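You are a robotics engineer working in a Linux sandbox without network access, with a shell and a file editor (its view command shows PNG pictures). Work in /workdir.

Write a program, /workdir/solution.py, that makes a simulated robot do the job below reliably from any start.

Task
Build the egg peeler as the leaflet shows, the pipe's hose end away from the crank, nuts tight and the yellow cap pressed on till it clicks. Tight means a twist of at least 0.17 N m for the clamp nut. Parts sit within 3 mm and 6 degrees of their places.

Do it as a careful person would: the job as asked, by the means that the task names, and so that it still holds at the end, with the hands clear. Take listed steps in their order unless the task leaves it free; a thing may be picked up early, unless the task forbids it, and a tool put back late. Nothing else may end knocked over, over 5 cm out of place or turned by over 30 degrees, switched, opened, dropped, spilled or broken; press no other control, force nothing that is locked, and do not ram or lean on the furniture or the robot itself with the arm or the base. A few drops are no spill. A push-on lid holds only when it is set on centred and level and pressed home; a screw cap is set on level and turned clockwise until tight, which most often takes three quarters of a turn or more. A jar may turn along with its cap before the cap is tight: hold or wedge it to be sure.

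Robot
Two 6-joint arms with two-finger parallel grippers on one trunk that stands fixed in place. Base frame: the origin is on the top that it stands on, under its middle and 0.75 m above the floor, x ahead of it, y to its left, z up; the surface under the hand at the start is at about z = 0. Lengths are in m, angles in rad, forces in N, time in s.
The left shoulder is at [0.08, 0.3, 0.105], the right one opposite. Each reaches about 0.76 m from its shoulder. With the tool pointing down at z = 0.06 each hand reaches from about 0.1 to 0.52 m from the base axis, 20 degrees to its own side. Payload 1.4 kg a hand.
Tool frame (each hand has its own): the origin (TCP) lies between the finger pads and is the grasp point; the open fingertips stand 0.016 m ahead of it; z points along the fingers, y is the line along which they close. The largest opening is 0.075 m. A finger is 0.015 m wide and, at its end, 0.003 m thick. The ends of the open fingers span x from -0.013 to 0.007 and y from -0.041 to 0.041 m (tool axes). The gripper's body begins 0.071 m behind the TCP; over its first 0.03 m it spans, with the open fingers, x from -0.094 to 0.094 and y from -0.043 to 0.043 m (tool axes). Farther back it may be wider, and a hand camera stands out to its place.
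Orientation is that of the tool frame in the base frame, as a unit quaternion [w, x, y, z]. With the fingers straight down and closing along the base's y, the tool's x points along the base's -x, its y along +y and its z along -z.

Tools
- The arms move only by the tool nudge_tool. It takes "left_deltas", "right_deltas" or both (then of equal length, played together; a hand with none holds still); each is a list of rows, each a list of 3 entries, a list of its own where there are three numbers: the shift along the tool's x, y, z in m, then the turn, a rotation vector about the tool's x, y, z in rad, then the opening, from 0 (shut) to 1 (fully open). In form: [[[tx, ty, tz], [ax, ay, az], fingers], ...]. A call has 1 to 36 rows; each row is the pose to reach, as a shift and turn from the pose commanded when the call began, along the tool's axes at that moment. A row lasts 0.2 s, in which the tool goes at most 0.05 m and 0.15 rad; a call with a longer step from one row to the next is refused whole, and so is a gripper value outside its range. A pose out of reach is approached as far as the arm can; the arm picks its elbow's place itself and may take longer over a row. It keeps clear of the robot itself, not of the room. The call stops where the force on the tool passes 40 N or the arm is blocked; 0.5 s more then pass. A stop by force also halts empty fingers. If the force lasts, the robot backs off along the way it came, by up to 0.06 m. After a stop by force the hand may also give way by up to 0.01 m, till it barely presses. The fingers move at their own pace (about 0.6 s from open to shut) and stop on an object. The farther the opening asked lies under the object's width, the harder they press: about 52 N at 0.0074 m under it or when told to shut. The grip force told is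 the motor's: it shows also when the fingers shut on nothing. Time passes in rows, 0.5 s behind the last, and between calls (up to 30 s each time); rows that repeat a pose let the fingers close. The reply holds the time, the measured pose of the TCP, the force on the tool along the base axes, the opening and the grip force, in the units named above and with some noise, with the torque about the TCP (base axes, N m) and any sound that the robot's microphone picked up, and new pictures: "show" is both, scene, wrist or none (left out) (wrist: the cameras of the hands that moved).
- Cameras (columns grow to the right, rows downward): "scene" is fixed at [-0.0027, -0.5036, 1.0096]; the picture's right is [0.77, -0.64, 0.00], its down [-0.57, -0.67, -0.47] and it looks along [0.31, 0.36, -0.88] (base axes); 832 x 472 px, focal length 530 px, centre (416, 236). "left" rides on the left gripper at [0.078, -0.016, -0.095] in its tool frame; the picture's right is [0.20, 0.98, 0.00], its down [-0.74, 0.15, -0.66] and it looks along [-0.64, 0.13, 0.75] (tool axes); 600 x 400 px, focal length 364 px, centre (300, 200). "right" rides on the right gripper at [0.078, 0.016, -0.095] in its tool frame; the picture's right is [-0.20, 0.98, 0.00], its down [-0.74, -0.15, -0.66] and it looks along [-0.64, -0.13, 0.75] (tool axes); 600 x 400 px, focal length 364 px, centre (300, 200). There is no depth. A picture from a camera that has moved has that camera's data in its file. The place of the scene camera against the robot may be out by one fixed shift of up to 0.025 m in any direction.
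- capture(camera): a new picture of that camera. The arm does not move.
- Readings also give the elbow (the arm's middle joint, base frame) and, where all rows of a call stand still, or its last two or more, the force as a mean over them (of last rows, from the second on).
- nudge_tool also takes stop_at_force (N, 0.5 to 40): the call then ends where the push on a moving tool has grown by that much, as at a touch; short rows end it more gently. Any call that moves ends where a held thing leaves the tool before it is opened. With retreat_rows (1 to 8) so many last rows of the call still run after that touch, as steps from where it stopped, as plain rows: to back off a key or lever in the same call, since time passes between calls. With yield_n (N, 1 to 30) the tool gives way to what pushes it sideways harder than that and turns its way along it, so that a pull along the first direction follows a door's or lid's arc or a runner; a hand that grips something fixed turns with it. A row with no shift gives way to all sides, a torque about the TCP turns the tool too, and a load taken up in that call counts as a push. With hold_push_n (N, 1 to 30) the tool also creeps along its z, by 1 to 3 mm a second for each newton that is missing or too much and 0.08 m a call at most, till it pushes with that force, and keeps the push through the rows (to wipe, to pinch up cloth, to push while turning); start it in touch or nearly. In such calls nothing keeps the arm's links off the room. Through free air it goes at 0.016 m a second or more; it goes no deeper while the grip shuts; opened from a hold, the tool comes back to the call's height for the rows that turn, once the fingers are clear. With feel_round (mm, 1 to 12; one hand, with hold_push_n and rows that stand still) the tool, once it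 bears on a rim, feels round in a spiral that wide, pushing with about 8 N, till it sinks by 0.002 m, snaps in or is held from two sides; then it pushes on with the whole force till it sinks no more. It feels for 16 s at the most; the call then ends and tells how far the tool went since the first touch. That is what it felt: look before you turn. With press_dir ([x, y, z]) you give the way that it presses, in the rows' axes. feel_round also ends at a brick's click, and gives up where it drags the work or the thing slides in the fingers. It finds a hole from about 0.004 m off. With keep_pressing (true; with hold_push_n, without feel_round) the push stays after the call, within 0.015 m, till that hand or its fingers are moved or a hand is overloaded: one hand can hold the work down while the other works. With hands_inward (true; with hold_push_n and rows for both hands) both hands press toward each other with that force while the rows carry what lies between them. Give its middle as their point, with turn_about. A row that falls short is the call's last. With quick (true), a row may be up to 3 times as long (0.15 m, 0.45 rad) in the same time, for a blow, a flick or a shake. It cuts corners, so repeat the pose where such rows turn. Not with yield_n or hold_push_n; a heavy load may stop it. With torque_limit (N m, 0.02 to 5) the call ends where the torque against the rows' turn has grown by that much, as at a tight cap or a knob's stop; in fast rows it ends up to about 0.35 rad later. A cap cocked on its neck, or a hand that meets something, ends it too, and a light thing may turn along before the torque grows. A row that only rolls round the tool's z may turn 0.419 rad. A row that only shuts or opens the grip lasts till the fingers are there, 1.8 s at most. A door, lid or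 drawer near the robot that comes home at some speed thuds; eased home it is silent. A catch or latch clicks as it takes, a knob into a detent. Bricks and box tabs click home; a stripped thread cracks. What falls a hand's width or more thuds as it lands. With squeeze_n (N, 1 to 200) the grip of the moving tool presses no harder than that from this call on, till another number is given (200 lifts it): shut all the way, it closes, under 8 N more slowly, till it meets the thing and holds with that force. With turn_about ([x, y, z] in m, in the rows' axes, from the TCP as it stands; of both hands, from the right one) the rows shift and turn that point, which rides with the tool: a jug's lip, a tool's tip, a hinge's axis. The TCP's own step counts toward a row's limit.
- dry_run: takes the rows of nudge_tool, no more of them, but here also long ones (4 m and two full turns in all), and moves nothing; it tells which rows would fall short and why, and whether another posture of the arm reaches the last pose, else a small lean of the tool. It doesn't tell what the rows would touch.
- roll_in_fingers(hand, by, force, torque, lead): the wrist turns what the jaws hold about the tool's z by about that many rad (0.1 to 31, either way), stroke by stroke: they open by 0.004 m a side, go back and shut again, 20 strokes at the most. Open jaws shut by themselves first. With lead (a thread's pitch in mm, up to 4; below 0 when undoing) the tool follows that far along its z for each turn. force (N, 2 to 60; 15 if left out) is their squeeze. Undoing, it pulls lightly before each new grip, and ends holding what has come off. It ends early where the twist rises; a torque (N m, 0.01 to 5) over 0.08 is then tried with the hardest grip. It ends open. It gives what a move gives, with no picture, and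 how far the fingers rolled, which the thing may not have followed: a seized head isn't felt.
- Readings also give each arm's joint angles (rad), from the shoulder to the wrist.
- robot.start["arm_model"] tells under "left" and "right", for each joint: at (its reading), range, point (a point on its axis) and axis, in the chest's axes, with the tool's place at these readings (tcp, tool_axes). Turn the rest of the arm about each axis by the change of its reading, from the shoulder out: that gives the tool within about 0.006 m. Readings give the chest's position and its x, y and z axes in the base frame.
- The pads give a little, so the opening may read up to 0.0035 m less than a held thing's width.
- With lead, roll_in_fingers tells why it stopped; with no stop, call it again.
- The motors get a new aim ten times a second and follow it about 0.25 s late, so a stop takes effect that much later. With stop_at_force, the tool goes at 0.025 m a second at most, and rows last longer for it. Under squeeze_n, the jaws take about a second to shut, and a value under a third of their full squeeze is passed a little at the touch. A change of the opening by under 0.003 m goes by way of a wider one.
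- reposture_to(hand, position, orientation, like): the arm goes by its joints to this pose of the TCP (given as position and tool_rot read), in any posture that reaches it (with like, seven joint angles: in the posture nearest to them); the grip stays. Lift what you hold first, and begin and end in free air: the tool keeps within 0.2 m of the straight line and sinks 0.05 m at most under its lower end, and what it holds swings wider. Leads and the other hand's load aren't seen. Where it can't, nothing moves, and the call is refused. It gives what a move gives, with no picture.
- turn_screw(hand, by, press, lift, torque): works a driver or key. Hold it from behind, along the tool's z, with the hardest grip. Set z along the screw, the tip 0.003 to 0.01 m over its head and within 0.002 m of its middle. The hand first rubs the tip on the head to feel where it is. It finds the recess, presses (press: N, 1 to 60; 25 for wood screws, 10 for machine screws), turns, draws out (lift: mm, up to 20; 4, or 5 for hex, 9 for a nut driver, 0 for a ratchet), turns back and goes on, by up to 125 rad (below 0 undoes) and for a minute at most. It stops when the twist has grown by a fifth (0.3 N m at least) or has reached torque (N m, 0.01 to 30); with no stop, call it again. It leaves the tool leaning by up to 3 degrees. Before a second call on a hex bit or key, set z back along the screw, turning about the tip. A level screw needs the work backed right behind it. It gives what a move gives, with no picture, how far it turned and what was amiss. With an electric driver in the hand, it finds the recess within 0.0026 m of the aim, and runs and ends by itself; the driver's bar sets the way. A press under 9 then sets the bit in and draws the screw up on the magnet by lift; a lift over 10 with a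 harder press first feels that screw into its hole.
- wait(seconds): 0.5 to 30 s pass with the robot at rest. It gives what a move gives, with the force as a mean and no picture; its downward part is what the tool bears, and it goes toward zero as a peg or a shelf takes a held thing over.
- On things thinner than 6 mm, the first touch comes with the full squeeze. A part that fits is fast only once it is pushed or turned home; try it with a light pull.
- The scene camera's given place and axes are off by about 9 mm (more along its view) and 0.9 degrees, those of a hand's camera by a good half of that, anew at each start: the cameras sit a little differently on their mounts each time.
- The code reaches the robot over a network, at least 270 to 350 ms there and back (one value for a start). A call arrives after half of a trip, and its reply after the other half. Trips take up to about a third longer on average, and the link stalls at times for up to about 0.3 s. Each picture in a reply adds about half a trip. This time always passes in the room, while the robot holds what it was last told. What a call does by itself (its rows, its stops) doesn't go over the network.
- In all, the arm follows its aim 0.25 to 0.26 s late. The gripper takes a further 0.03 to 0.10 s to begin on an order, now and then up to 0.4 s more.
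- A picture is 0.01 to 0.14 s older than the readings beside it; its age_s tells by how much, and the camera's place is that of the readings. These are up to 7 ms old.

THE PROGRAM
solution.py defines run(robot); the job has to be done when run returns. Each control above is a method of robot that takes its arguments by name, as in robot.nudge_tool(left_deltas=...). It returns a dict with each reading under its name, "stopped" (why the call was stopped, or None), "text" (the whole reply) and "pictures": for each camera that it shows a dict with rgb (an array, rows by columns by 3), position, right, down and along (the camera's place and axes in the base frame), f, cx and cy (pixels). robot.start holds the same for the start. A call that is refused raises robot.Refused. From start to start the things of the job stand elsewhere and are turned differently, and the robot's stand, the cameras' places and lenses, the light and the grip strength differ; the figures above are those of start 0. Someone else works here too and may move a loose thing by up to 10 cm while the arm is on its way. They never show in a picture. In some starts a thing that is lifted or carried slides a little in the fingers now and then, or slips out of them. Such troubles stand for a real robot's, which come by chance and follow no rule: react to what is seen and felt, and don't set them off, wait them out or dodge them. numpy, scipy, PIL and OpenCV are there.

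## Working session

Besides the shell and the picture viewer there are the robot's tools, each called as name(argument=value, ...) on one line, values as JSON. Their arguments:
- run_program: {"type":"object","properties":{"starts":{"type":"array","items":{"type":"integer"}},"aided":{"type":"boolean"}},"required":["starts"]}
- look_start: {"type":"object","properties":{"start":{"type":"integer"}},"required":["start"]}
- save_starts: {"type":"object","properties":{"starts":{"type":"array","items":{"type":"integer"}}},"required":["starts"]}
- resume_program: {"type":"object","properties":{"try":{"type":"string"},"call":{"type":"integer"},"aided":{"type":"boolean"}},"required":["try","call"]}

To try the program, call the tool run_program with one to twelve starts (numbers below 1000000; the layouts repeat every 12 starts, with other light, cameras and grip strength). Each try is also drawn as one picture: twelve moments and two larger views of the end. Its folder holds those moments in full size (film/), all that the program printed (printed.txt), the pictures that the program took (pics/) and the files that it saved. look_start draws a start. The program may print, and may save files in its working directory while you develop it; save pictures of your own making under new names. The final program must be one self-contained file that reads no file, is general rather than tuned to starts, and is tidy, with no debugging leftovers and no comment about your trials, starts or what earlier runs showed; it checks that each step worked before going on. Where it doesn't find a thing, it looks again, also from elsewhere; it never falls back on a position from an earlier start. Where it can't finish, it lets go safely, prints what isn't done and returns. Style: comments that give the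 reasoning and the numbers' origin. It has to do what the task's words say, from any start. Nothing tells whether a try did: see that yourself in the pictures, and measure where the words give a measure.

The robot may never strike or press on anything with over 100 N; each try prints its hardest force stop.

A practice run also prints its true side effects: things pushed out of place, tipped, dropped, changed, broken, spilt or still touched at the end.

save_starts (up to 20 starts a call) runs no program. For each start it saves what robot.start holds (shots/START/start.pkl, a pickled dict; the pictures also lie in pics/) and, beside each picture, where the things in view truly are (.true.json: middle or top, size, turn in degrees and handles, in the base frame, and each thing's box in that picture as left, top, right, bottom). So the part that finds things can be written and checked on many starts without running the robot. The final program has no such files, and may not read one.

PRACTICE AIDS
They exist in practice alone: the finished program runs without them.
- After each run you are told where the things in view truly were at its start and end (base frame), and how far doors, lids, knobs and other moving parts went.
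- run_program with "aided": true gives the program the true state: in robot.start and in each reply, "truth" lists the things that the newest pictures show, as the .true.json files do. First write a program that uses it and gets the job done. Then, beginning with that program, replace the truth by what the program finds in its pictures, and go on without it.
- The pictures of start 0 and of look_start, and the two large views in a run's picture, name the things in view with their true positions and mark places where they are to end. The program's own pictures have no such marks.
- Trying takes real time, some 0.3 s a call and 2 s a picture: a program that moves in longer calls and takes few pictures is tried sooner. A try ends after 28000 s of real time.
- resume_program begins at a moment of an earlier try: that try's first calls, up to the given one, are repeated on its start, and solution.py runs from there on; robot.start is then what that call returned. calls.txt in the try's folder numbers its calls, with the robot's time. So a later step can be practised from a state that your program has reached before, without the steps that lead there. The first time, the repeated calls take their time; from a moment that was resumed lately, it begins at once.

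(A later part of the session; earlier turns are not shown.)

View /workdir/v/a.png

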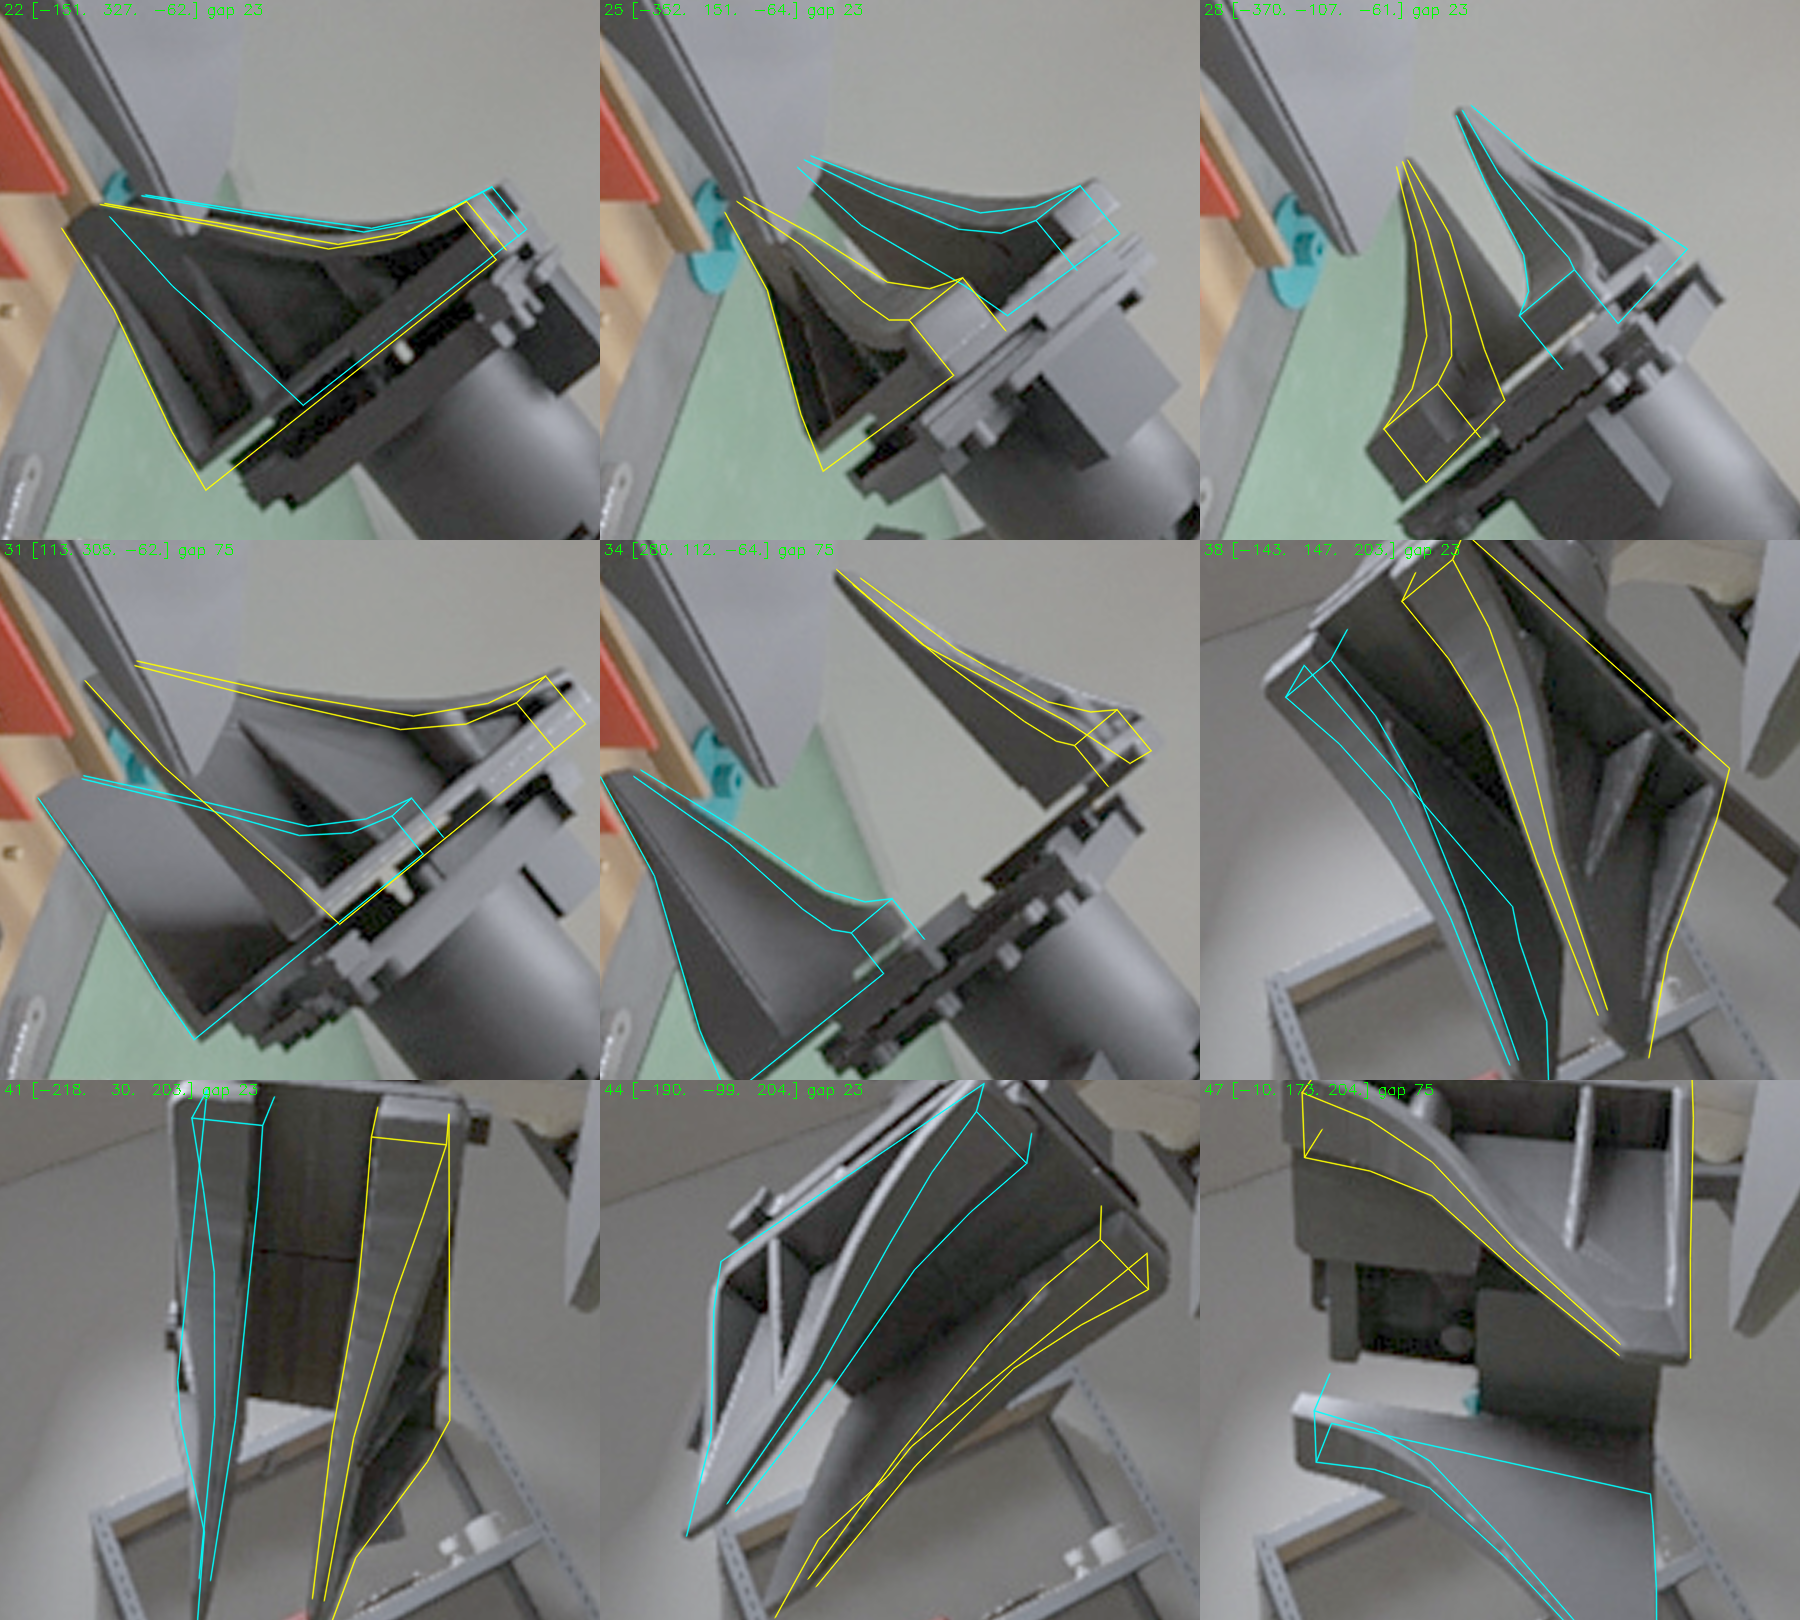

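```bash
cd /workdir && cat src/d_kin.py src/e_arm.py src/h_motion.py
```

```text
# ---------------------------------------------------------------- kinematics

# Link lengths and joint ranges as robot.start["arm_model"] gives them. The six joints are
# counted here as azimuth, shoulder, elbow, wrist pitch, wrist yaw and roll, with signs chosen
# so that both arms share one formula.
SIDE = {"left": 1, "right": -1}
BASE = {hand: np.array([0.06, 0.3 * side, 0.0]) for hand, side in SIDE.items()}
SHOULDER_OUT, SHOULDER_UP = 0.02, 0.1049
UPPER_ARM = 0.264
FOREARM, FOREARM_BEND = np.hypot(0.06, 0.245), -np.arctan2(0.06, 0.245)
WRIST_LINK = 0.074
WRIST_IN_TOOL = np.array([-0.044, 0.0, -0.1663])
JOINT_LOW = np.array([-2.58, -1.535, 0.035, -1.535, -1.535, -2.059])
JOINT_HIGH = np.array([2.58, 2.059, 3.054, 1.535, 1.535, 2.059])


def skeleton(hand, q):
    """Shoulder, elbow, wrist pitch joint and wrist centre for joint angles q (..., 6)."""
    slopes = np.cumsum(q[..., 1:4], axis=-1) + [0, FOREARM_BEND, 0]
    lengths = np.array([UPPER_ARM, FOREARM, WRIST_LINK])
    none = np.zeros_like(slopes[..., :1])
    out = SHOULDER_OUT + np.cumsum(np.concatenate([none, lengths * np.sin(slopes)], -1), -1)
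    up = SHOULDER_UP + np.cumsum(np.concatenate([none, lengths * np.cos(slopes)], -1), -1)
    return BASE[hand] + np.stack([out * np.cos(q[..., :1]), out * np.sin(q[..., :1]), up], -1)


def tool_pose(hand, q):
    T = (turns(2, q[..., 0]) @ turns(1, q[..., 1:4].sum(-1))
         @ turns(0, q[..., 4]) @ turns(2, q[..., 5]))
    T[..., :3, 3] = skeleton(hand, q)[..., 3, :] - T[..., :3, :3] @ WRIST_IN_TOOL
    return T


def bend_arm(azimuth, out, up, pitch, yaw, roll):
    """Joint angles that put the wrist centre so far out and up; NaN where it is too far."""
    out = out - SHOULDER_OUT - WRIST_LINK * np.sin(pitch)
    up = up - SHOULDER_UP - WRIST_LINK * np.cos(pitch)
    cosine = (out ** 2 + up ** 2 - UPPER_ARM ** 2 - FOREARM ** 2) / (2 * UPPER_ARM * FOREARM)
    bend = np.arccos(np.where(np.abs(cosine) < 1, cosine, np.nan))
    shoulder = np.arctan2(out, up) - np.arctan2(FOREARM * np.sin(bend),
                                                UPPER_ARM + FOREARM * np.cos(bend))
    elbow = bend - FOREARM_BEND
    return np.stack([azimuth, shoulder, elbow, pitch - shoulder - elbow, yaw, roll], -1)


def joint_angles(hand, T):
    wrist = T[..., :3, 3] + T[..., :3, :3] @ WRIST_IN_TOOL - BASE[hand]
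    azimuth = np.arctan2(wrist[..., 1], wrist[..., 0])
    R = turns(2, -azimuth) @ T
    return bend_arm(azimuth, np.hypot(wrist[..., 0], wrist[..., 1]), wrist[..., 2],
                    np.arctan2(R[..., 0, 2], R[..., 2, 2]) % (2 * np.pi),
                    -np.arcsin(np.clip(R[..., 1, 2], -1, 1)), np.arctan2(R[..., 1, 0], R[..., 1, 1]))


def joint_room(q):
    """How far the joint nearest to its limit is from it; below zero, out of reach."""
    return np.nan_to_num(np.minimum(q - JOINT_LOW, JOINT_HIGH - q).min(-1), nan=-1.0)


def ease(q):
    """How far (rad) a posture is from the joints' ends and from a straight elbow."""
    return np.minimum(joint_room(q), np.nan_to_num(q[..., 2] + FOREARM_BEND) - 0.3)


def camera_mount(hand):
    """The hand camera in the tool frame, as the robot's data sheet gives it."""
    s = -SIDE[hand]
    axes = [[-0.2030 * s, -0.7383, -0.6431], [0.9792, -0.1530 * s, -0.1335 * s], [0, -0.6569, 0.7540]]
    return pose(Rotation.from_matrix(axes).as_matrix(), (0.078, 0.016 * s, -0.095))


# ---------------------------------------------------------------- one arm and its calibration

def sag(hand, q):
    """How far the joints give under the arm's weight, unseen by the motors. The masses (kg) are
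    estimates; the give (degrees per N m) was fitted to camera measurements along with them."""
    shoulder, elbow, pitch, wrist = np.moveaxis(skeleton(hand, q), -2, 0)
    T = tool_pose(hand, q)
    gripper = T[..., :3, 3] + T[..., :3, :3] @ np.array([-0.04, 0, -0.11])
    masses = [((shoulder + elbow) / 2, 1.0), ((elbow + pitch) / 2, 1.0), (wrist, 0.6), (gripper, 0.9)]
    outward = turns(2, q[..., 0])[..., :3, 0]
    moments = [sum(mass * ((X - joint) * outward).sum(-1) for X, mass in masses[k:])
               for k, joint in enumerate((shoulder, elbow, pitch))]
    twist = np.cross(gripper - wrist, -0.9 * EZ)
    yaw_axis = (turns(2, q[..., 0]) @ turns(1, q[..., 1:4].sum(-1)))[..., :3, 0]
    moments += [(twist * yaw_axis).sum(-1), (twist * T[..., :3, 2]).sum(-1)]
    return np.stack([0 * moments[0], *moments], -1) * 9.8 * DEG * np.array([0, 0.08, 0.07, 0.24, 1.18, 2.7])


# What is calibrated for each arm, and how much it is expected to be off: the zeros of the six
# joints, the camera's mount (shift and turn), and the shift and tilt of the arm's foot.
ERROR_SPREAD = np.r_[np.array([0.5, 0.4, 0.4, 3, 2.2, 3]) * DEG, [0.5 * MM] * 3, [0.25 * DEG] * 3,
                     [2.5 * MM] * 3, [0.35 * DEG] * 2]
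FOOT_TILT = np.array([0, -1.2 * DEG])  # the part of that tilt which every calibration finds
STIFFNESS = np.array([80, 80, 80, 10, 10, 10])  # N m per rad: a joint's torque over its lag behind the aim


class Arm:
    """The state of one arm. `joints` and `aim` are in the motors' terms, which are some degrees
    off; `true_tool` and `joints_for` translate between those and true poses."""

    def __init__(self, hand, start):
        self.hand = hand
        self.read(start)
        self.aim = self.reading  # where the tool is meant to be
        self.order = self.reading  # what the robot has been told to that end
        self.unsure = False  # whether a stop or a push may have left the robot's own aim off that
        self.first_joints = self.joints
        self.measured_mount = camera_mount(hand)
        self.set_errors(np.zeros(len(ERROR_SPREAD)))
        self.opening = 1.0
        self.load = None  # the thing in the fingers
        self.hold = None  # its pose in the tool frame
        self.width = 0.0  # the opening at which they closed on it
        self.spare = 0.0  # how much wider they can open there
        self.taken_at = None  # the tool's pose when they closed
        self.setbacks = []  # tool poses at which something did not work

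    def read(self, reply):
        w, x, y, z = reply[self.hand + "_tool_rot"]
        R = Rotation.from_quat([x, y, z, w]).as_matrix()
        picture = reply.get("pictures", {}).get(self.hand)
        if picture is not None:  # the camera's axes are told with one more digit than the tool's
            axes = np.transpose([picture["right"], picture["down"], picture["along"]])
            R = Rotation.from_matrix(axes).as_matrix() @ camera_mount(self.hand)[:3, :3].T
        self.reading = pose(R, reply[self.hand + "_position"])
        self.joints = joint_angles(self.hand, self.reading)
        self.motors = reply[self.hand + "_joint angles"]
        self.gap = reply[self.hand + "_finger_gap"]
        self.force = np.array(reply[self.hand + "_contact_force"])
        self.torque = np.array(reply[self.hand + "_wrist_torque"])

    def set_errors(self, errors):
        self.errors = errors
        errors = errors * ERROR_SPREAD
        self.zeros = errors[:6]
        self.mount = nudged(self.measured_mount, errors[6:12])
        self.foot = pose(rot(np.r_[FOOT_TILT + errors[15:], 0]))
        # The readings are true, within millimetres, for the TCP in its starting posture.
        off = tool_pose(self.hand, self.first_joints) - self.true_tool(self.first_joints)
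        self.foot[:3, 3] = off[:3, 3] + errors[12:15]

    def true_tool(self, q):
        return self.foot @ tool_pose(self.hand, q + self.zeros + sag(self.hand, q))

    def joints_for(self, T):
        q = joint_angles(self.hand, inv(self.foot) @ T) - self.zeros
        return q - sag(self.hand, q)

    def lead(self, q, force, point):
        """How far the joints' aims have to be from the postures q for a point of the tool to push
        with that force. Just aiming beyond it would also push sideways, as the wrist is soft."""
        X = tool_pose(self.hand, q[..., None, :] + 1e-3 * np.eye(7, 6)) @ np.r_[point, 1]
        return (X[..., :6, :3] - X[..., 6:, :3]) @ force / 1e-3 / STIFFNESS

    def orders(self, aims):
        """What to tell the robot for the tool to get to these poses; it doesn't know of the load."""
        if not (self.load and self.load.kind.weight):
            return aims
        q = joint_angles(self.hand, aims)
        return tool_pose(self.hand, q + self.lead(q, self.load.kind.weight * EZ, self.hold[:3, 3]))

    def ease(self, q):
        """The joints' ends hold both for what the motors count and for where the joints truly
        stand; the latter may use 0.02 of the 0.035 rad that the stated ranges keep in hand."""
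        return np.minimum(ease(q), ease(joint_angles(self.hand, self.true_tool(q))) + 0.02)

    @property
    def tool(self):
        return self.true_tool(self.joints)

    def reluctance(self, tools):
        """A cost for poses within some 3 cm and 15 degrees of one that has failed, or under it."""
        cost = np.zeros(len(tools))
        for T in self.setbacks:
            scale = np.array([[0.37, 0.37, 0.37, size] for size in (0.03, 0.03, 0.15)])
            apart = (((tools - T)[:, :3] / scale) ** 2).sum((1, 2))
            cost += 5 * np.exp(-apart)
        return cost

    @property
    def grips(self):
        """Whether shut fingers have anything between them; the thinnest part is 3.8 mm."""
        return self.gap > 1.2 * MM

    def held(self, view):
        """The load as something that hides part of a view."""
        return [(self.load.shape, view.tool @ self.hold)] if self.load else []

    def load_points(self):
        return None if self.load is None else apply(self.hold, self.load.shape.edges[::4, :3])


Sighting = namedtuple("Sighting", "arm joints seen weight")


def sighting(view, match):
    """The frame as one picture shows it."""
    # 0.4 mm and 0.12 degrees are what the model of the arm leaves unexplained.
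    variance = np.linalg.inv(match.certainty + leeway(30, 30, 6, 10)) \
        + np.linalg.inv(leeway(0.4, 0.4, 0.12, 0.12))
    weight = np.linalg.cholesky(np.linalg.inv(variance)).T
    return Sighting(view.arm, view.joints, inv(view.pose) @ match.pose, weight)


def calibrate(arms, sightings):
    """Find the arms' errors with which all sightings agree on where the frame stands, flat on the
    table, and return that place. Weights fall with the residual, so that a wrong sighting
    does little harm."""
    joints, seen, weights = (np.array([getattr(s, name) for s in sightings])
                             for name in ("joints", "seen", "weight"))
    n = len(ERROR_SPREAD) * len(arms)

    def frame_poses(x):
        found = np.zeros_like(seen)
        for arm, errors in zip(arms, np.split(x[:n], len(arms))):
            arm.set_errors(errors)
            own = np.array([s.arm is arm for s in sightings])
            found[own] = arm.true_tool(joints[own]) @ arm.mount @ seen[own]
        return found

    def residuals(x):
        found = frame_poses(x)
        off = np.c_[found[:, :3, 3] - [*x[n:n + 2] * MM, 0], rotvec(found[:, :3, :3] @ rot(-EZ * x[-1] * DEG))]
        return np.r_[(weights @ off[..., None]).ravel(), x[:n]]

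    x = np.concatenate([arm.errors for arm in arms])
    first = frame_poses(x)[0]
    x = np.r_[x, first[:2, 3] / MM, heading(first[:, 0]) / DEG]
    for round_ in range(7):
        r = residuals(x)
        if round_ < 2:
            J = np.transpose([(residuals(x + 0.01 * e) - r) / 0.01 for e in np.eye(len(x))])
        worst = np.linalg.norm(r[:-n].reshape(-1, 6), axis=1)
        w = np.r_[np.repeat(1 / (1 + (worst / 4) ** 2 * (round_ > 0)), 6), np.ones(n)]
        x = x - np.linalg.solve((J.T * w) @ J, (J.T * w) @ r)
    frame_poses(x)
    return shift(*x[-3:-1] * MM) @ turn(EZ, x[-1] * DEG)


# ---------------------------------------------------------------- moving the arms

class Trouble(Exception):
    """A step did not work out; the job looks again and decides what to do about it."""


class Missing(Trouble):
    """A thing is not where it was thought to be."""

    def __init__(self, thing):
        super().__init__(f"the {thing.kind.name} is not where it was")
        self.thing = thing


class Awkward(Trouble):
    """No grasp has been found that gets a thing to its seat."""

    def __init__(self, thing):
        super().__init__(f"no hand can take the {thing.kind.name}")
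        self.thing = thing


ROW_SHIFT, ROW_TURN, MOST_ROWS = 0.047, 0.142, 36  # just inside the limits of nudge_tool
LIFTED = np.array([0, -0.25, 1.55, 1.35, 0, 0])  # a posture with the hand high over everything


def strides(tools):
    """The lengths of the steps along a path of poses, in rows at full speed."""
    moved = np.linalg.norm(np.diff(tools[..., :3, 3], axis=-2), axis=-1)
    cosine = ((tools[..., 1:, :3, :3] * tools[..., :-1, :3, :3]).sum((-1, -2)) - 1) / 2
    return np.maximum(moved / ROW_SHIFT, np.arccos(np.clip(cosine, -1, 1)) / ROW_TURN)


def through(postures, n):
    """A path with n steps from each posture (along the second last axis) to the next."""
    legs = np.linspace(postures[..., :-1, :], postures[..., 1:, :], n, endpoint=False, axis=-2)
    return np.concatenate([legs.reshape(*postures.shape[:-2], -1, 6), postures[..., -1:, :]], axis=-2)


def straight(A, B, n=12):
    step = gap_between(B, A)
    return np.array([nudged(A, s * step) for s in np.linspace(0, 1, n + 1)])


def paced(hand, path, pace, rows=None):
    """Rows along a path of postures that start and end gently and peak at `pace` of full speed."""
    if not np.isfinite(path).all():
        raise Trouble("a pose is out of reach")
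    along = np.r_[0, np.cumsum(strides(tool_pose(hand, path)) + 1e-9)]
    rows = rows or int(1.45 * along[-1] / pace) + 2
    speed = np.r_[np.sin(np.pi * (np.arange(rows) + 0.5) / rows) ** 0.75, 0]  # a last row to come to rest
    at = along[-1] * np.cumsum(speed) / speed.sum()
    return tool_pose(hand, np.transpose([np.interp(at, along, angles) for angles in path.T]))


def ways_up(q):
    """Postures over q, from q itself to ones that clear everything. An arm that points far
    inward may also have to swing forward, as drawing it back brings the hand to the mast."""
    high = LIFTED + q * [1, 0, 0, 0, 0, 1]
    ways = [(0, 0, 0), (0, 0.1, 0), (0, 0.22, 0), (0, 0.4, 0), (0.2, 0.08, 0), (0.5, 0.1, 0), (1, 0, 0)]
    ways += [(0, 0.15, 0.15), (0, 0.25, 0.4), (0, 0.45, 0.3)] * bool(abs(q[0]) > 1)
    return np.array([q + share * (high - q) - [ahead * np.sign(q[0]), back, 0, 0, 0, 0] for share, back, ahead in ways])


def deltas(rows):
    """The arguments that tell the robot to take each arm through its poses."""
    return {arm.hand + "_deltas": [[T[:3, 3].tolist(), rotvec(T[:3, :3]).tolist(), arm.opening]
                                   for T in inv(arm.order) @ arm.orders(poses)] for arm, poses in rows.items()}


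class Rig:
    """The robot's controls. Poses handed to it are true poses; see Arm."""

    def __init__(self, robot):
        self.robot = robot
        self.arms = [Arm(hand, robot.start) for hand in HANDS]
        self.stopped = ""  # why the last move was cut short
        self.heard = ""  # the sounds since this was last emptied

    def nudge(self, **arguments):
        try:
            reply = self.robot.nudge_tool(**arguments)
        except self.robot.Refused as refusal:
            raise Trouble(f"a move was refused: {refusal}") from None
        for arm in self.arms:
            arm.read(reply)
        self.pictures = reply.get("pictures")
        self.heard += reply.get("heard") or ""
        return reply

    def play(self, rows, show="none", **options):
        """Run rows, given per arm as poses in the motors' terms; tell whether all went through."""
        length = max(len(poses) for poses in rows.values())
        for first in range(0, length, MOST_ROWS):
            part = {arm: poses[np.minimum(np.arange(first, min(first + MOST_ROWS, length)), len(poses) - 1)]
                    for arm, poses in rows.items()}
            reply = self.nudge(show=show, **deltas(part), **options)
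            short = [arm for arm in rows if any(key.startswith(arm.hand + " hand out of reach") for key in reply)]
            self.stopped = reply["stopped"] or "out of reach" * bool(short)
            for arm, poses in part.items():
                arm.aim, arm.order = poses[-1], arm.orders(poses[-1])
                if reply["stopped"] or arm in short:  # then the robot aims at about where it is
                    arm.aim, arm.order, arm.unsure = arm.reading, arm.reading, True
            if self.stopped:
                return False
        return True

    def can_reach(self, arm, q):
        """Whether the robot would let the arm go on to this posture; it has limits of its own."""
        path = tool_pose(arm.hand, np.linspace(joint_angles(arm.hand, arm.aim), q, 7)[1:])
        return "fall short" not in self.robot.dry_run(**deltas({arm: path}))["text"]

    def renew_aim(self, arm):
        """Make the robot's aim the one that is counted with here. Only for free air, and for
        postures from which the robot has no cause to change to another."""
        x, y, z, w = Rotation.from_matrix(arm.order[:3, :3]).as_quat().tolist()
        try:
            arm.read(self.robot.reposture_to(hand=arm.hand, position=arm.order[:3, 3].tolist(),
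                                             orientation=[w, x, y, z], like=arm.motors))
        except self.robot.Refused:
            return
        arm.unsure = False

    def led(self, arm, tools, keep):
        """Postures for a path that begins at the tool, and ends with a share of the lead that the
        aim has over it. What friction adds to that lead is chance, the rest of it lasts."""
        path = arm.joints_for(tools)
        if joint_room(path[1:]).min() < -0.02:
            arm.setbacks.append(tools[-1])
            raise Trouble("a pose is out of reach")
        return path + np.linspace(1, keep, len(path))[:, None] * (joint_angles(arm.hand, arm.aim) - path[0])

    def glide(self, arm, T, pace=0.3, keep=0.5, **options):
        return self.play({arm: paced(arm.hand, self.led(arm, straight(arm.tool, T), keep), pace)}, **options)

    def aim_at(self, arm, q, pace):
        arm.unsure = True
        return self.play({arm: paced(arm.hand, np.array([joint_angles(arm.hand, arm.aim), q]), pace)})

    def push(self, arm, T, force, place=None):
        """With the tool held up at T, the load is to push with that force at its middle or at a place."""
        q, point = arm.joints_for(T), arm.hold[:3, 3] if place is None else apply(inv(T), place)
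        return self.aim_at(arm, q + arm.lead(q, force, point), 0.18)

    def relax(self, arm):
        """Bring the aim back to the hand, so that it presses on nothing."""
        self.aim_at(arm, arm.joints, 0.3)

    def settle(self, arm, T, within):
        """Reach T closely: the joints' friction leaves each move about a millimetre off."""
        for _ in range(4):
            off = gap_between(T, arm.tool)
            if np.linalg.norm(off[:3]) < within and np.linalg.norm(off[3:]) < 12 * within:
                return
            if not self.glide(arm, T) or np.linalg.norm(arm.force) > 12:
                break
        if np.linalg.norm(gap_between(T, arm.tool)[:3]) > 3.5 * MM:
            note("   settle", gap_between(T, arm.tool) * U, arm.joints * 10, arm.force, arm.torque * 10, self.stopped[:90])
            arm.setbacks.append(T)
            raise Trouble("the hand does not get where it should")

    def route(self, arm, goal, relief):
        """The cheapest of some ways through the air, by its length and by how close it passes."""
        start = joint_angles(arm.hand, arm.aim)
        paths = through(np.array([[start, a, b, goal] for a in ways_up(start) for b in ways_up(goal)]), 12)
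        paths = paths[joint_room(paths[:, 2:-2]).min(1) > min(0.01, joint_room(start), joint_room(goal)) - 1e-6]
        tools = arm.true_tool(paths)
        steps = strides(tools)
        load = arm.load_points()
        near, wide = (clearance(relief, tools, arm.gap, widen, load) for widen in (1, 9))
        allowed = np.minimum(near[:, [0, -1]].min(1, keepdims=True), 0) - 1.5 * MM
        low = np.minimum(wide, tools[..., 2, 3] - 0.06)  # small things may lie where none is known
        risk = np.clip(0.025 - low, 0, 0.04) + 2 * np.maximum(crowding(arm.hand, paths), 0)
        cost = (steps * (1 + 150 * (risk[:, 1:] + risk[:, :-1]))).sum(1) + 1e4 * (near < allowed).any(1)
        if cost.min() >= 1e4:
            arm.setbacks.append(arm.true_tool(goal))
            raise Trouble("there is no clear way")
        return paths[cost.argmin()]

    def travel(self, goals):
        """Move arms through the air; each has a goal posture and a relief to keep clear of."""
        rows = {arm: paced(arm.hand, self.route(arm, *goal), 0.75 if arm.load else 0.95)
                for arm, goal in goals.items()}
        if not self.play(rows):
            for arm, (q, _) in goals.items():
                arm.setbacks.append(arm.true_tool(q))
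            raise Trouble("a move was cut short: " + self.stopped)
        for arm, (q, _) in goals.items():
            lag = np.linalg.norm((arm.aim - arm.reading)[:3, 3])
            if (arm.unsure or lag > 2.5 * MM) and arm.ease(q) > 0.05:
                self.renew_aim(arm)

    def grip(self, arm, gap):
        arm.opening = float(np.clip(gap / FULL_GAP, 0, 1))
        self.play({arm: arm.aim[None]})

    def looks(self, arms):
        self.play({arm: arm.aim[None] for arm in arms}, show="wrist")
        return [View(self.pictures[arm.hand], arm, arm.joints, arm.gap) for arm in arms]

    def look(self, arm):
        return self.looks([arm])[0]
```

```bash
cd /workdir && cat src/i_survey.py
```

```text
# ---------------------------------------------------------------- looking around

# Places on the table, 2 cm apart, that one of the arms can reach.
CELLS = np.array([(x, y, 0.012) for x in np.arange(0.02, 0.73, 0.02) for y in np.arange(-0.66, 0.67, 0.02)])
CELLS = CELLS[np.min([np.linalg.norm(CELLS - BASE[hand], axis=1) for hand in HANDS], axis=0) < 0.64]
CELLS = CELLS[np.min([np.linalg.norm(CELLS - T[:3, 3], axis=1) for _, T in ROBOT_PARTS], axis=0) > 0.06]

# Until they have been found, the frame and the parts may stand anywhere, and the leaflet anywhere
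# at the back. While both arms move, each keeps to its half; else the other one is parked.
ANYTHING_LOW = (Shape([box((-100, 760), (-700, 700), (0, 108))]), np.eye(4))
ANY_LEAFLET = (Shape([slab((-700, 700), [(-480, 0), (-630, 270), (-760, 270), (-760, 0)])]), turn(EZ, np.pi / 2))
FENCE = Shape([box((-100, 430), (-40, 40), (0, 600))])
PARKED = {hand: np.array([1.0 * side, -0.3, 1.6, 1.3, 0, 0]) for hand, side in SIDE.items()}
PARKED_ARM = Shape([box((-105, 110), (-48, 48), (0, 420)), box((110, 340), (-60, 60), (0, 420))])


def sharpness(points, cameras):
    """How well, from 0 to 1, cameras [..., 4, 4] show things at points, by distance and slant."""
    sight = np.float32(points) - np.float32(cameras[..., None, :3, 3])
    far = np.linalg.norm(sight, axis=-1)
    return np.minimum((0.27 / far) ** 2, 1) * ramp(-sight[..., 2] / far, 0.2, 0.6)


def rough_frames(view):
    """Poses that the frame may have in a picture; its two piers look alike from either end."""
    found = [T for _, T in Overhead(view, ROBOT_PARTS).search(FRAME, 0)[:3]]
    return found + [T @ shift(sum(PIERS) * MM) @ turn(EZ, np.pi) for T in found]


def around(places, spread):
    """Weights for CELLS: high near the places, and a little everywhere."""
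    apart = np.linalg.norm(CELLS[:, None, :2] - np.array(places)[:, :2], axis=2).min(1)
    return np.exp(-0.5 * (apart / spread) ** 2) + 0.012


class Viewpoints:
    """Postures from which one arm can look at the table, on its own side and over everything."""

    def __init__(self, arm):
        self.arm = arm
        low, high = (-1.7, 0.1, 0.24, 2.0, -1.0, -2.0), (1.7, 0.44, 0.52, 3.5, 1.0, 2.0)
        q = bend_arm(*np.random.default_rng(0).uniform(low, high, (40000, 6)).T)
        q = q[(ease(q) > 0.1) & (crowding(arm.hand, np.nan_to_num(q)) < -0.01)][:6000]
        relief = Relief(ROBOT_PARTS + [ANYTHING_LOW, ANY_LEAFLET, (FENCE, shift(y=-0.04 * SIDE[arm.hand]))])
        self.postures = q[clearance(relief, arm.true_tool(q), FULL_GAP, 14) > 0.03][:1500]
        # Directions from the camera, in steps of 10 pixels, in which the fingers leave the view free.
        slopes = np.stack([*np.meshgrid(np.arange(-29, 30), np.arange(-19, 16)), np.full((35, 59), 36.4)], -1)
        rays = apply(arm.mount, slopes.reshape(-1, 3))
        hidden = np.any([shape.hides(apply(inv(T), rays), apply(inv(T), arm.mount[:3, 3]), 3 * MM)
                         for shape, T in fingers_at(np.eye(4), FULL_GAP)], axis=0)
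        self.free = np.pad(~hidden.reshape(35, 59), 1)
        self.freshness = np.ones(len(self.postures))

    def take(self, number):
        """That posture. It and those near it are passed over for the next few pictures."""
        eyes = (tool_pose(self.arm.hand, self.postures) @ self.arm.mount)[:, :3, 3]
        near = np.exp(-(np.linalg.norm(eyes - eyes[number], axis=1) / 0.07) ** 2)
        self.freshness = (0.1 + 0.9 * self.freshness) * (1 - near)
        return self.postures[number]

    def sights(self, points):
        """How well each posture shows each point."""
        cameras = np.float32(self.arm.true_tool(self.postures) @ self.arm.mount)
        X = (np.float32(points) - cameras[:, None, :3, 3]) @ cameras[:, :3, :3]
        u, v = (np.clip(36.4 * X[..., k] / np.maximum(X[..., 2], 1e-3) + middle, 0, 2 * middle).astype(int)
                for k, middle in ((0, 30), (1, 20)))
        return self.free[np.minimum(v, 36), u] * sharpness(points, cameras)


class Lookout(Rig):
    """The robot with its picture of the table, and the ways to keep that up to date."""

    def __init__(self, robot):
        super().__init__(robot)
        self.scene = Scene()
        self.viewpoints = {arm: Viewpoints(arm) for arm in self.arms}
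        self.sightings = []

    def relief(self, arm=None, without=(), both=False):
        """What an arm has to keep clear of; the other arm is parked, unless both move."""
        bodies = self.scene.bodies(without) + [ANY_LEAFLET] * bool(self.scene.missing([LEAFLET]))
        bodies += [ANYTHING_LOW] * bool(self.scene.missing([FRAME]))
        for hand in HANDS:
            if arm and hand != arm.hand:
                bodies.append((FENCE, shift(y=0.04 * SIDE[hand])) if both else
                              (PARKED_ARM, shift(*BASE[hand]) @ turn(EZ, PARKED[hand][0])))
        return Relief(bodies)

    def park(self, arms):
        for arm in arms:
            if np.abs(arm.joints - PARKED[arm.hand]).max() > 0.1:
                self.travel({arm: (PARKED[arm.hand], self.relief())})

    def go(self, arm, q):
        self.park([other for other in self.arms if other is not arm])
        self.travel({arm: (q, self.relief(arm))})

    def look_from(self, goals):
        """Send arms to postures on their own sides, and take a picture with each."""
        self.travel({arm: (q, self.relief(arm, both=len(goals) > 1)) for arm, q in goals.items()})
        return self.looks(list(goals))

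    def look_at(self, unseen, arms):
        """Take the pictures that show the most of what is unseen (a weight for each of CELLS,
        which is lowered by as much as they do show)."""
        goals, left, open_ = {}, unseen.copy(), unseen > 0.01 * unseen.max()
        for arm in arms:
            points = self.viewpoints[arm]
            sights = points.sights(CELLS[open_])
            way = np.abs(points.postures - arm.joints).max(1)
            best = (sights @ np.float32(left[open_]) * (1 - 0.04 * way) * points.freshness).argmax()
            goals[arm] = points.take(best)
            left[open_] *= 1 - 0.8 * sights[best]
        views = self.look_from(goals)
        for view in views:
            unseen *= self.left_unseen(view)
        return views

    def left_unseen(self, view):
        """What a picture leaves of the chance that something lies at each of CELLS unnoticed."""
        left = 1 - 0.8 * view.shows(CELLS, self.scene.bodies(self.scene.of(TRAY))) * sharpness(CELLS, view.pose)
        for leaflet in self.scene.of(LEAFLET):
            x, y, _ = apply(inv(leaflet.pose), CELLS).T
            left[(x > 0.18) | ((x > 0.03) & (np.abs(y) < 0.2))] = 0
        return left

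    def survey(self):
        views = self.find_frame()
        views += self.study_frame()
        unseen = np.ones(len(CELLS))
        for view in views:
            view.refresh()
            unseen *= self.left_unseen(view)
        for _ in range(4):
            views += self.look_at(unseen, self.arms)
        self.search((TRAY, LEAFLET, *PARTS), unseen, views)

    def find_frame(self):
        """Look at the middle of the table till the frame shows whole. The first pictures also
        tell where each camera sits on its gripper."""
        unseen = np.exp(-0.5 * (((CELLS - [0.35, 0, 0]) / [0.12, 0.17, 1]) ** 2).sum(1))
        views, mounts, found = [], {}, []
        for round_ in range(8):
            new = self.look_at(unseen, self.arms)
            views += new
            for view in new:
                mount, score = measure_mount(view)
                if score > mounts.get(view.arm, 0):
                    mounts[view.arm], view.arm.measured_mount = score, mount
                    view.arm.set_errors(view.arm.errors)
                view.refresh()
                found += [(rate(view, FRAME, T, ROBOT_PARTS, (8, 5, 3, 1.5, 0.8), UNCALIBRATED), view)
                          for T in rough_frames(view)]
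            match, view = max(found, key=lambda entry: entry[0].score * ramp(entry[0].share, 0.3, 0.9))
            if round_ > 0 and match.score * ramp(match.share, 0.3, 0.9) > 0.68 - 0.03 * round_:
                self.sightings.append(sighting(view, match))
                self.scene.things.append(Thing(FRAME, calibrate(self.arms, self.sightings)))
                self.sight_frame([other for other in views if other is not view])
                return views
        raise Trouble("the frame is not to be seen")

    def sight_frame(self, views):
        """Calibrate the arms further with those of the views that show the frame well."""
        frame = self.scene.frame
        for view in views:
            view.refresh()
            matches = [rate(view, FRAME, T, ROBOT_PARTS, (8, 5, 3, 1.5, 0.8), UNCALIBRATED)
                       for T in (frame.pose, slid(view, FRAME.shape, frame.pose, 0.04))]
            match = max(matches, key=lambda match: match.score)
            if match.score > 0.6 and match.share > 0.4:
                self.sightings.append(sighting(view, match))
                frame.pose = calibrate(self.arms, self.sightings)

    def study_frame(self):
        """Look at the frame from postures that differ as much as they can in every joint."""
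        views, tried = [], {arm: [s.joints for s in self.sightings if s.arm is arm] for arm in self.arms}
        for round_ in range(7):
            if round_ >= 3 and min(sum(s.arm is arm for s in self.sightings) for arm in self.arms) >= 5:
                break
            goals = {}
            for arm, points in self.viewpoints.items():
                sights = points.sights(apply(self.scene.frame.pose, thinned(FRAME.shape.edges, 60)[:, :3]))
                worth = (sights > 0).mean(1) ** 3 * sights.mean(1) ** 0.5
                good = points.postures[np.argsort(worth)[-70:]]
                apart = (good[:, None] - np.array(tried[arm] + [np.full(6, 9)])) * [1, 1, 1, 1, 1, 0.4]
                goals[arm] = good[np.linalg.norm(apart, axis=2).min(1).argmax()]
                tried[arm].append(goals[arm])
            views += self.look_from(goals)
            self.sight_frame(views[-2:])
        return views

    def search(self, kinds, unseen, views):
        """Find what is missing of these kinds, in the views given and in as many more as it takes.
        The longer it takes, the fainter a find will do; each is checked from close by later."""
        overheads = []
        for least in (0.56, 0.54, 0.5, 0.46, 0.42, 0.38, 0.34, 0.34):
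            hiders = self.scene.bodies(self.scene.of(TRAY))
            overheads += [Overhead(view, hiders) for view in views[len(overheads):]]
            self.scene.find([kind for kind in kinds if kind.facing], views, overheads, least - 0.14)
            self.scene.find([kind for kind in kinds if not kind.facing], views, overheads, least)
            if not self.scene.missing(kinds):
                return
            for _ in range(2):
                views += self.look_at(unseen, self.arms)

    def seek(self, kind, places):
        """Search for what is missing of one kind, at first around some places."""
        self.park(self.arms)
        for arm in self.arms:
            arm.opening = 1.0
        unseen = around(places, 0.06) if len(places) else np.ones(len(CELLS))
        self.search([kind], unseen, self.look_at(unseen, self.arms) + self.look_at(unseen, self.arms))

    def fit_frame(self, view, known, starts=()):
        """The frame with all that is on it, as one more picture shows it. `known` is the inverse
        variance of its pose so far; the new one is returned."""
        frame = self.scene.frame
        hiders = self.scene.hiders(view, frame.pose, FRAME.radius, [frame] + self.scene.fitted) + view.arm.held(view)
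        matches = [fit(view, self.scene.assembly(), T, known, (5, 3, 1.5, 0.8), hiders) for T in (frame.pose, *starts)]
        match = max(matches, key=lambda match: match.score + 0.05 * (match is matches[0]))
        note("  frame", match.score, match.share, gap_between(match.pose, frame.pose) * U)
        if match.score < 0.33 and match.share > 0.15:
            raise Missing(frame)
        self.scene.move_frame(match.pose)
        return np.linalg.inv(np.linalg.inv(match.certainty + known) + np.linalg.inv(leeway(0.3, 0.3, 0.1, 0.1)))

    def place_frame(self, view):
        """The same for a first picture from another posture, in which the arm's errors differ."""
        start = slid(view, self.scene.assembly(), self.scene.frame.pose, 0.012, view.arm.held(view))
        return self.fit_frame(view, leeway(1.5, 1, 0.3, 0.4), [start])

    def seek_frame(self):
        self.park(self.arms)
        frame, whole = self.scene.frame, self.scene.assembly()
        unseen = around(apply(frame.pose, FRAME.shape.body), 0.03)
        for _ in range(6):
            found = [fit(view, whole, T, leeway(25, 1.5, 0.4, 8), (8, 5, 3, 1.5, 0.8), ROBOT_PARTS)
                     for view in self.look_at(unseen, [arm for arm in self.arms if not arm.load])
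                     for T in [frame.pose] + rough_frames(view)]
            match = max(found, key=lambda match: match.score * ramp(match.share, 0.3, 0.7))
            note("  seek frame", match.score, match.share, gap_between(match.pose, frame.pose) * U)
            if match.score * ramp(match.share, 0.3, 0.7) > 0.48:
                return self.scene.move_frame(laid_flat(match.pose))
        raise Missing(frame)


UNCALIBRATED = leeway(30, 30, 6, 10)  # how far off a picture can be before the arm is calibrated
```

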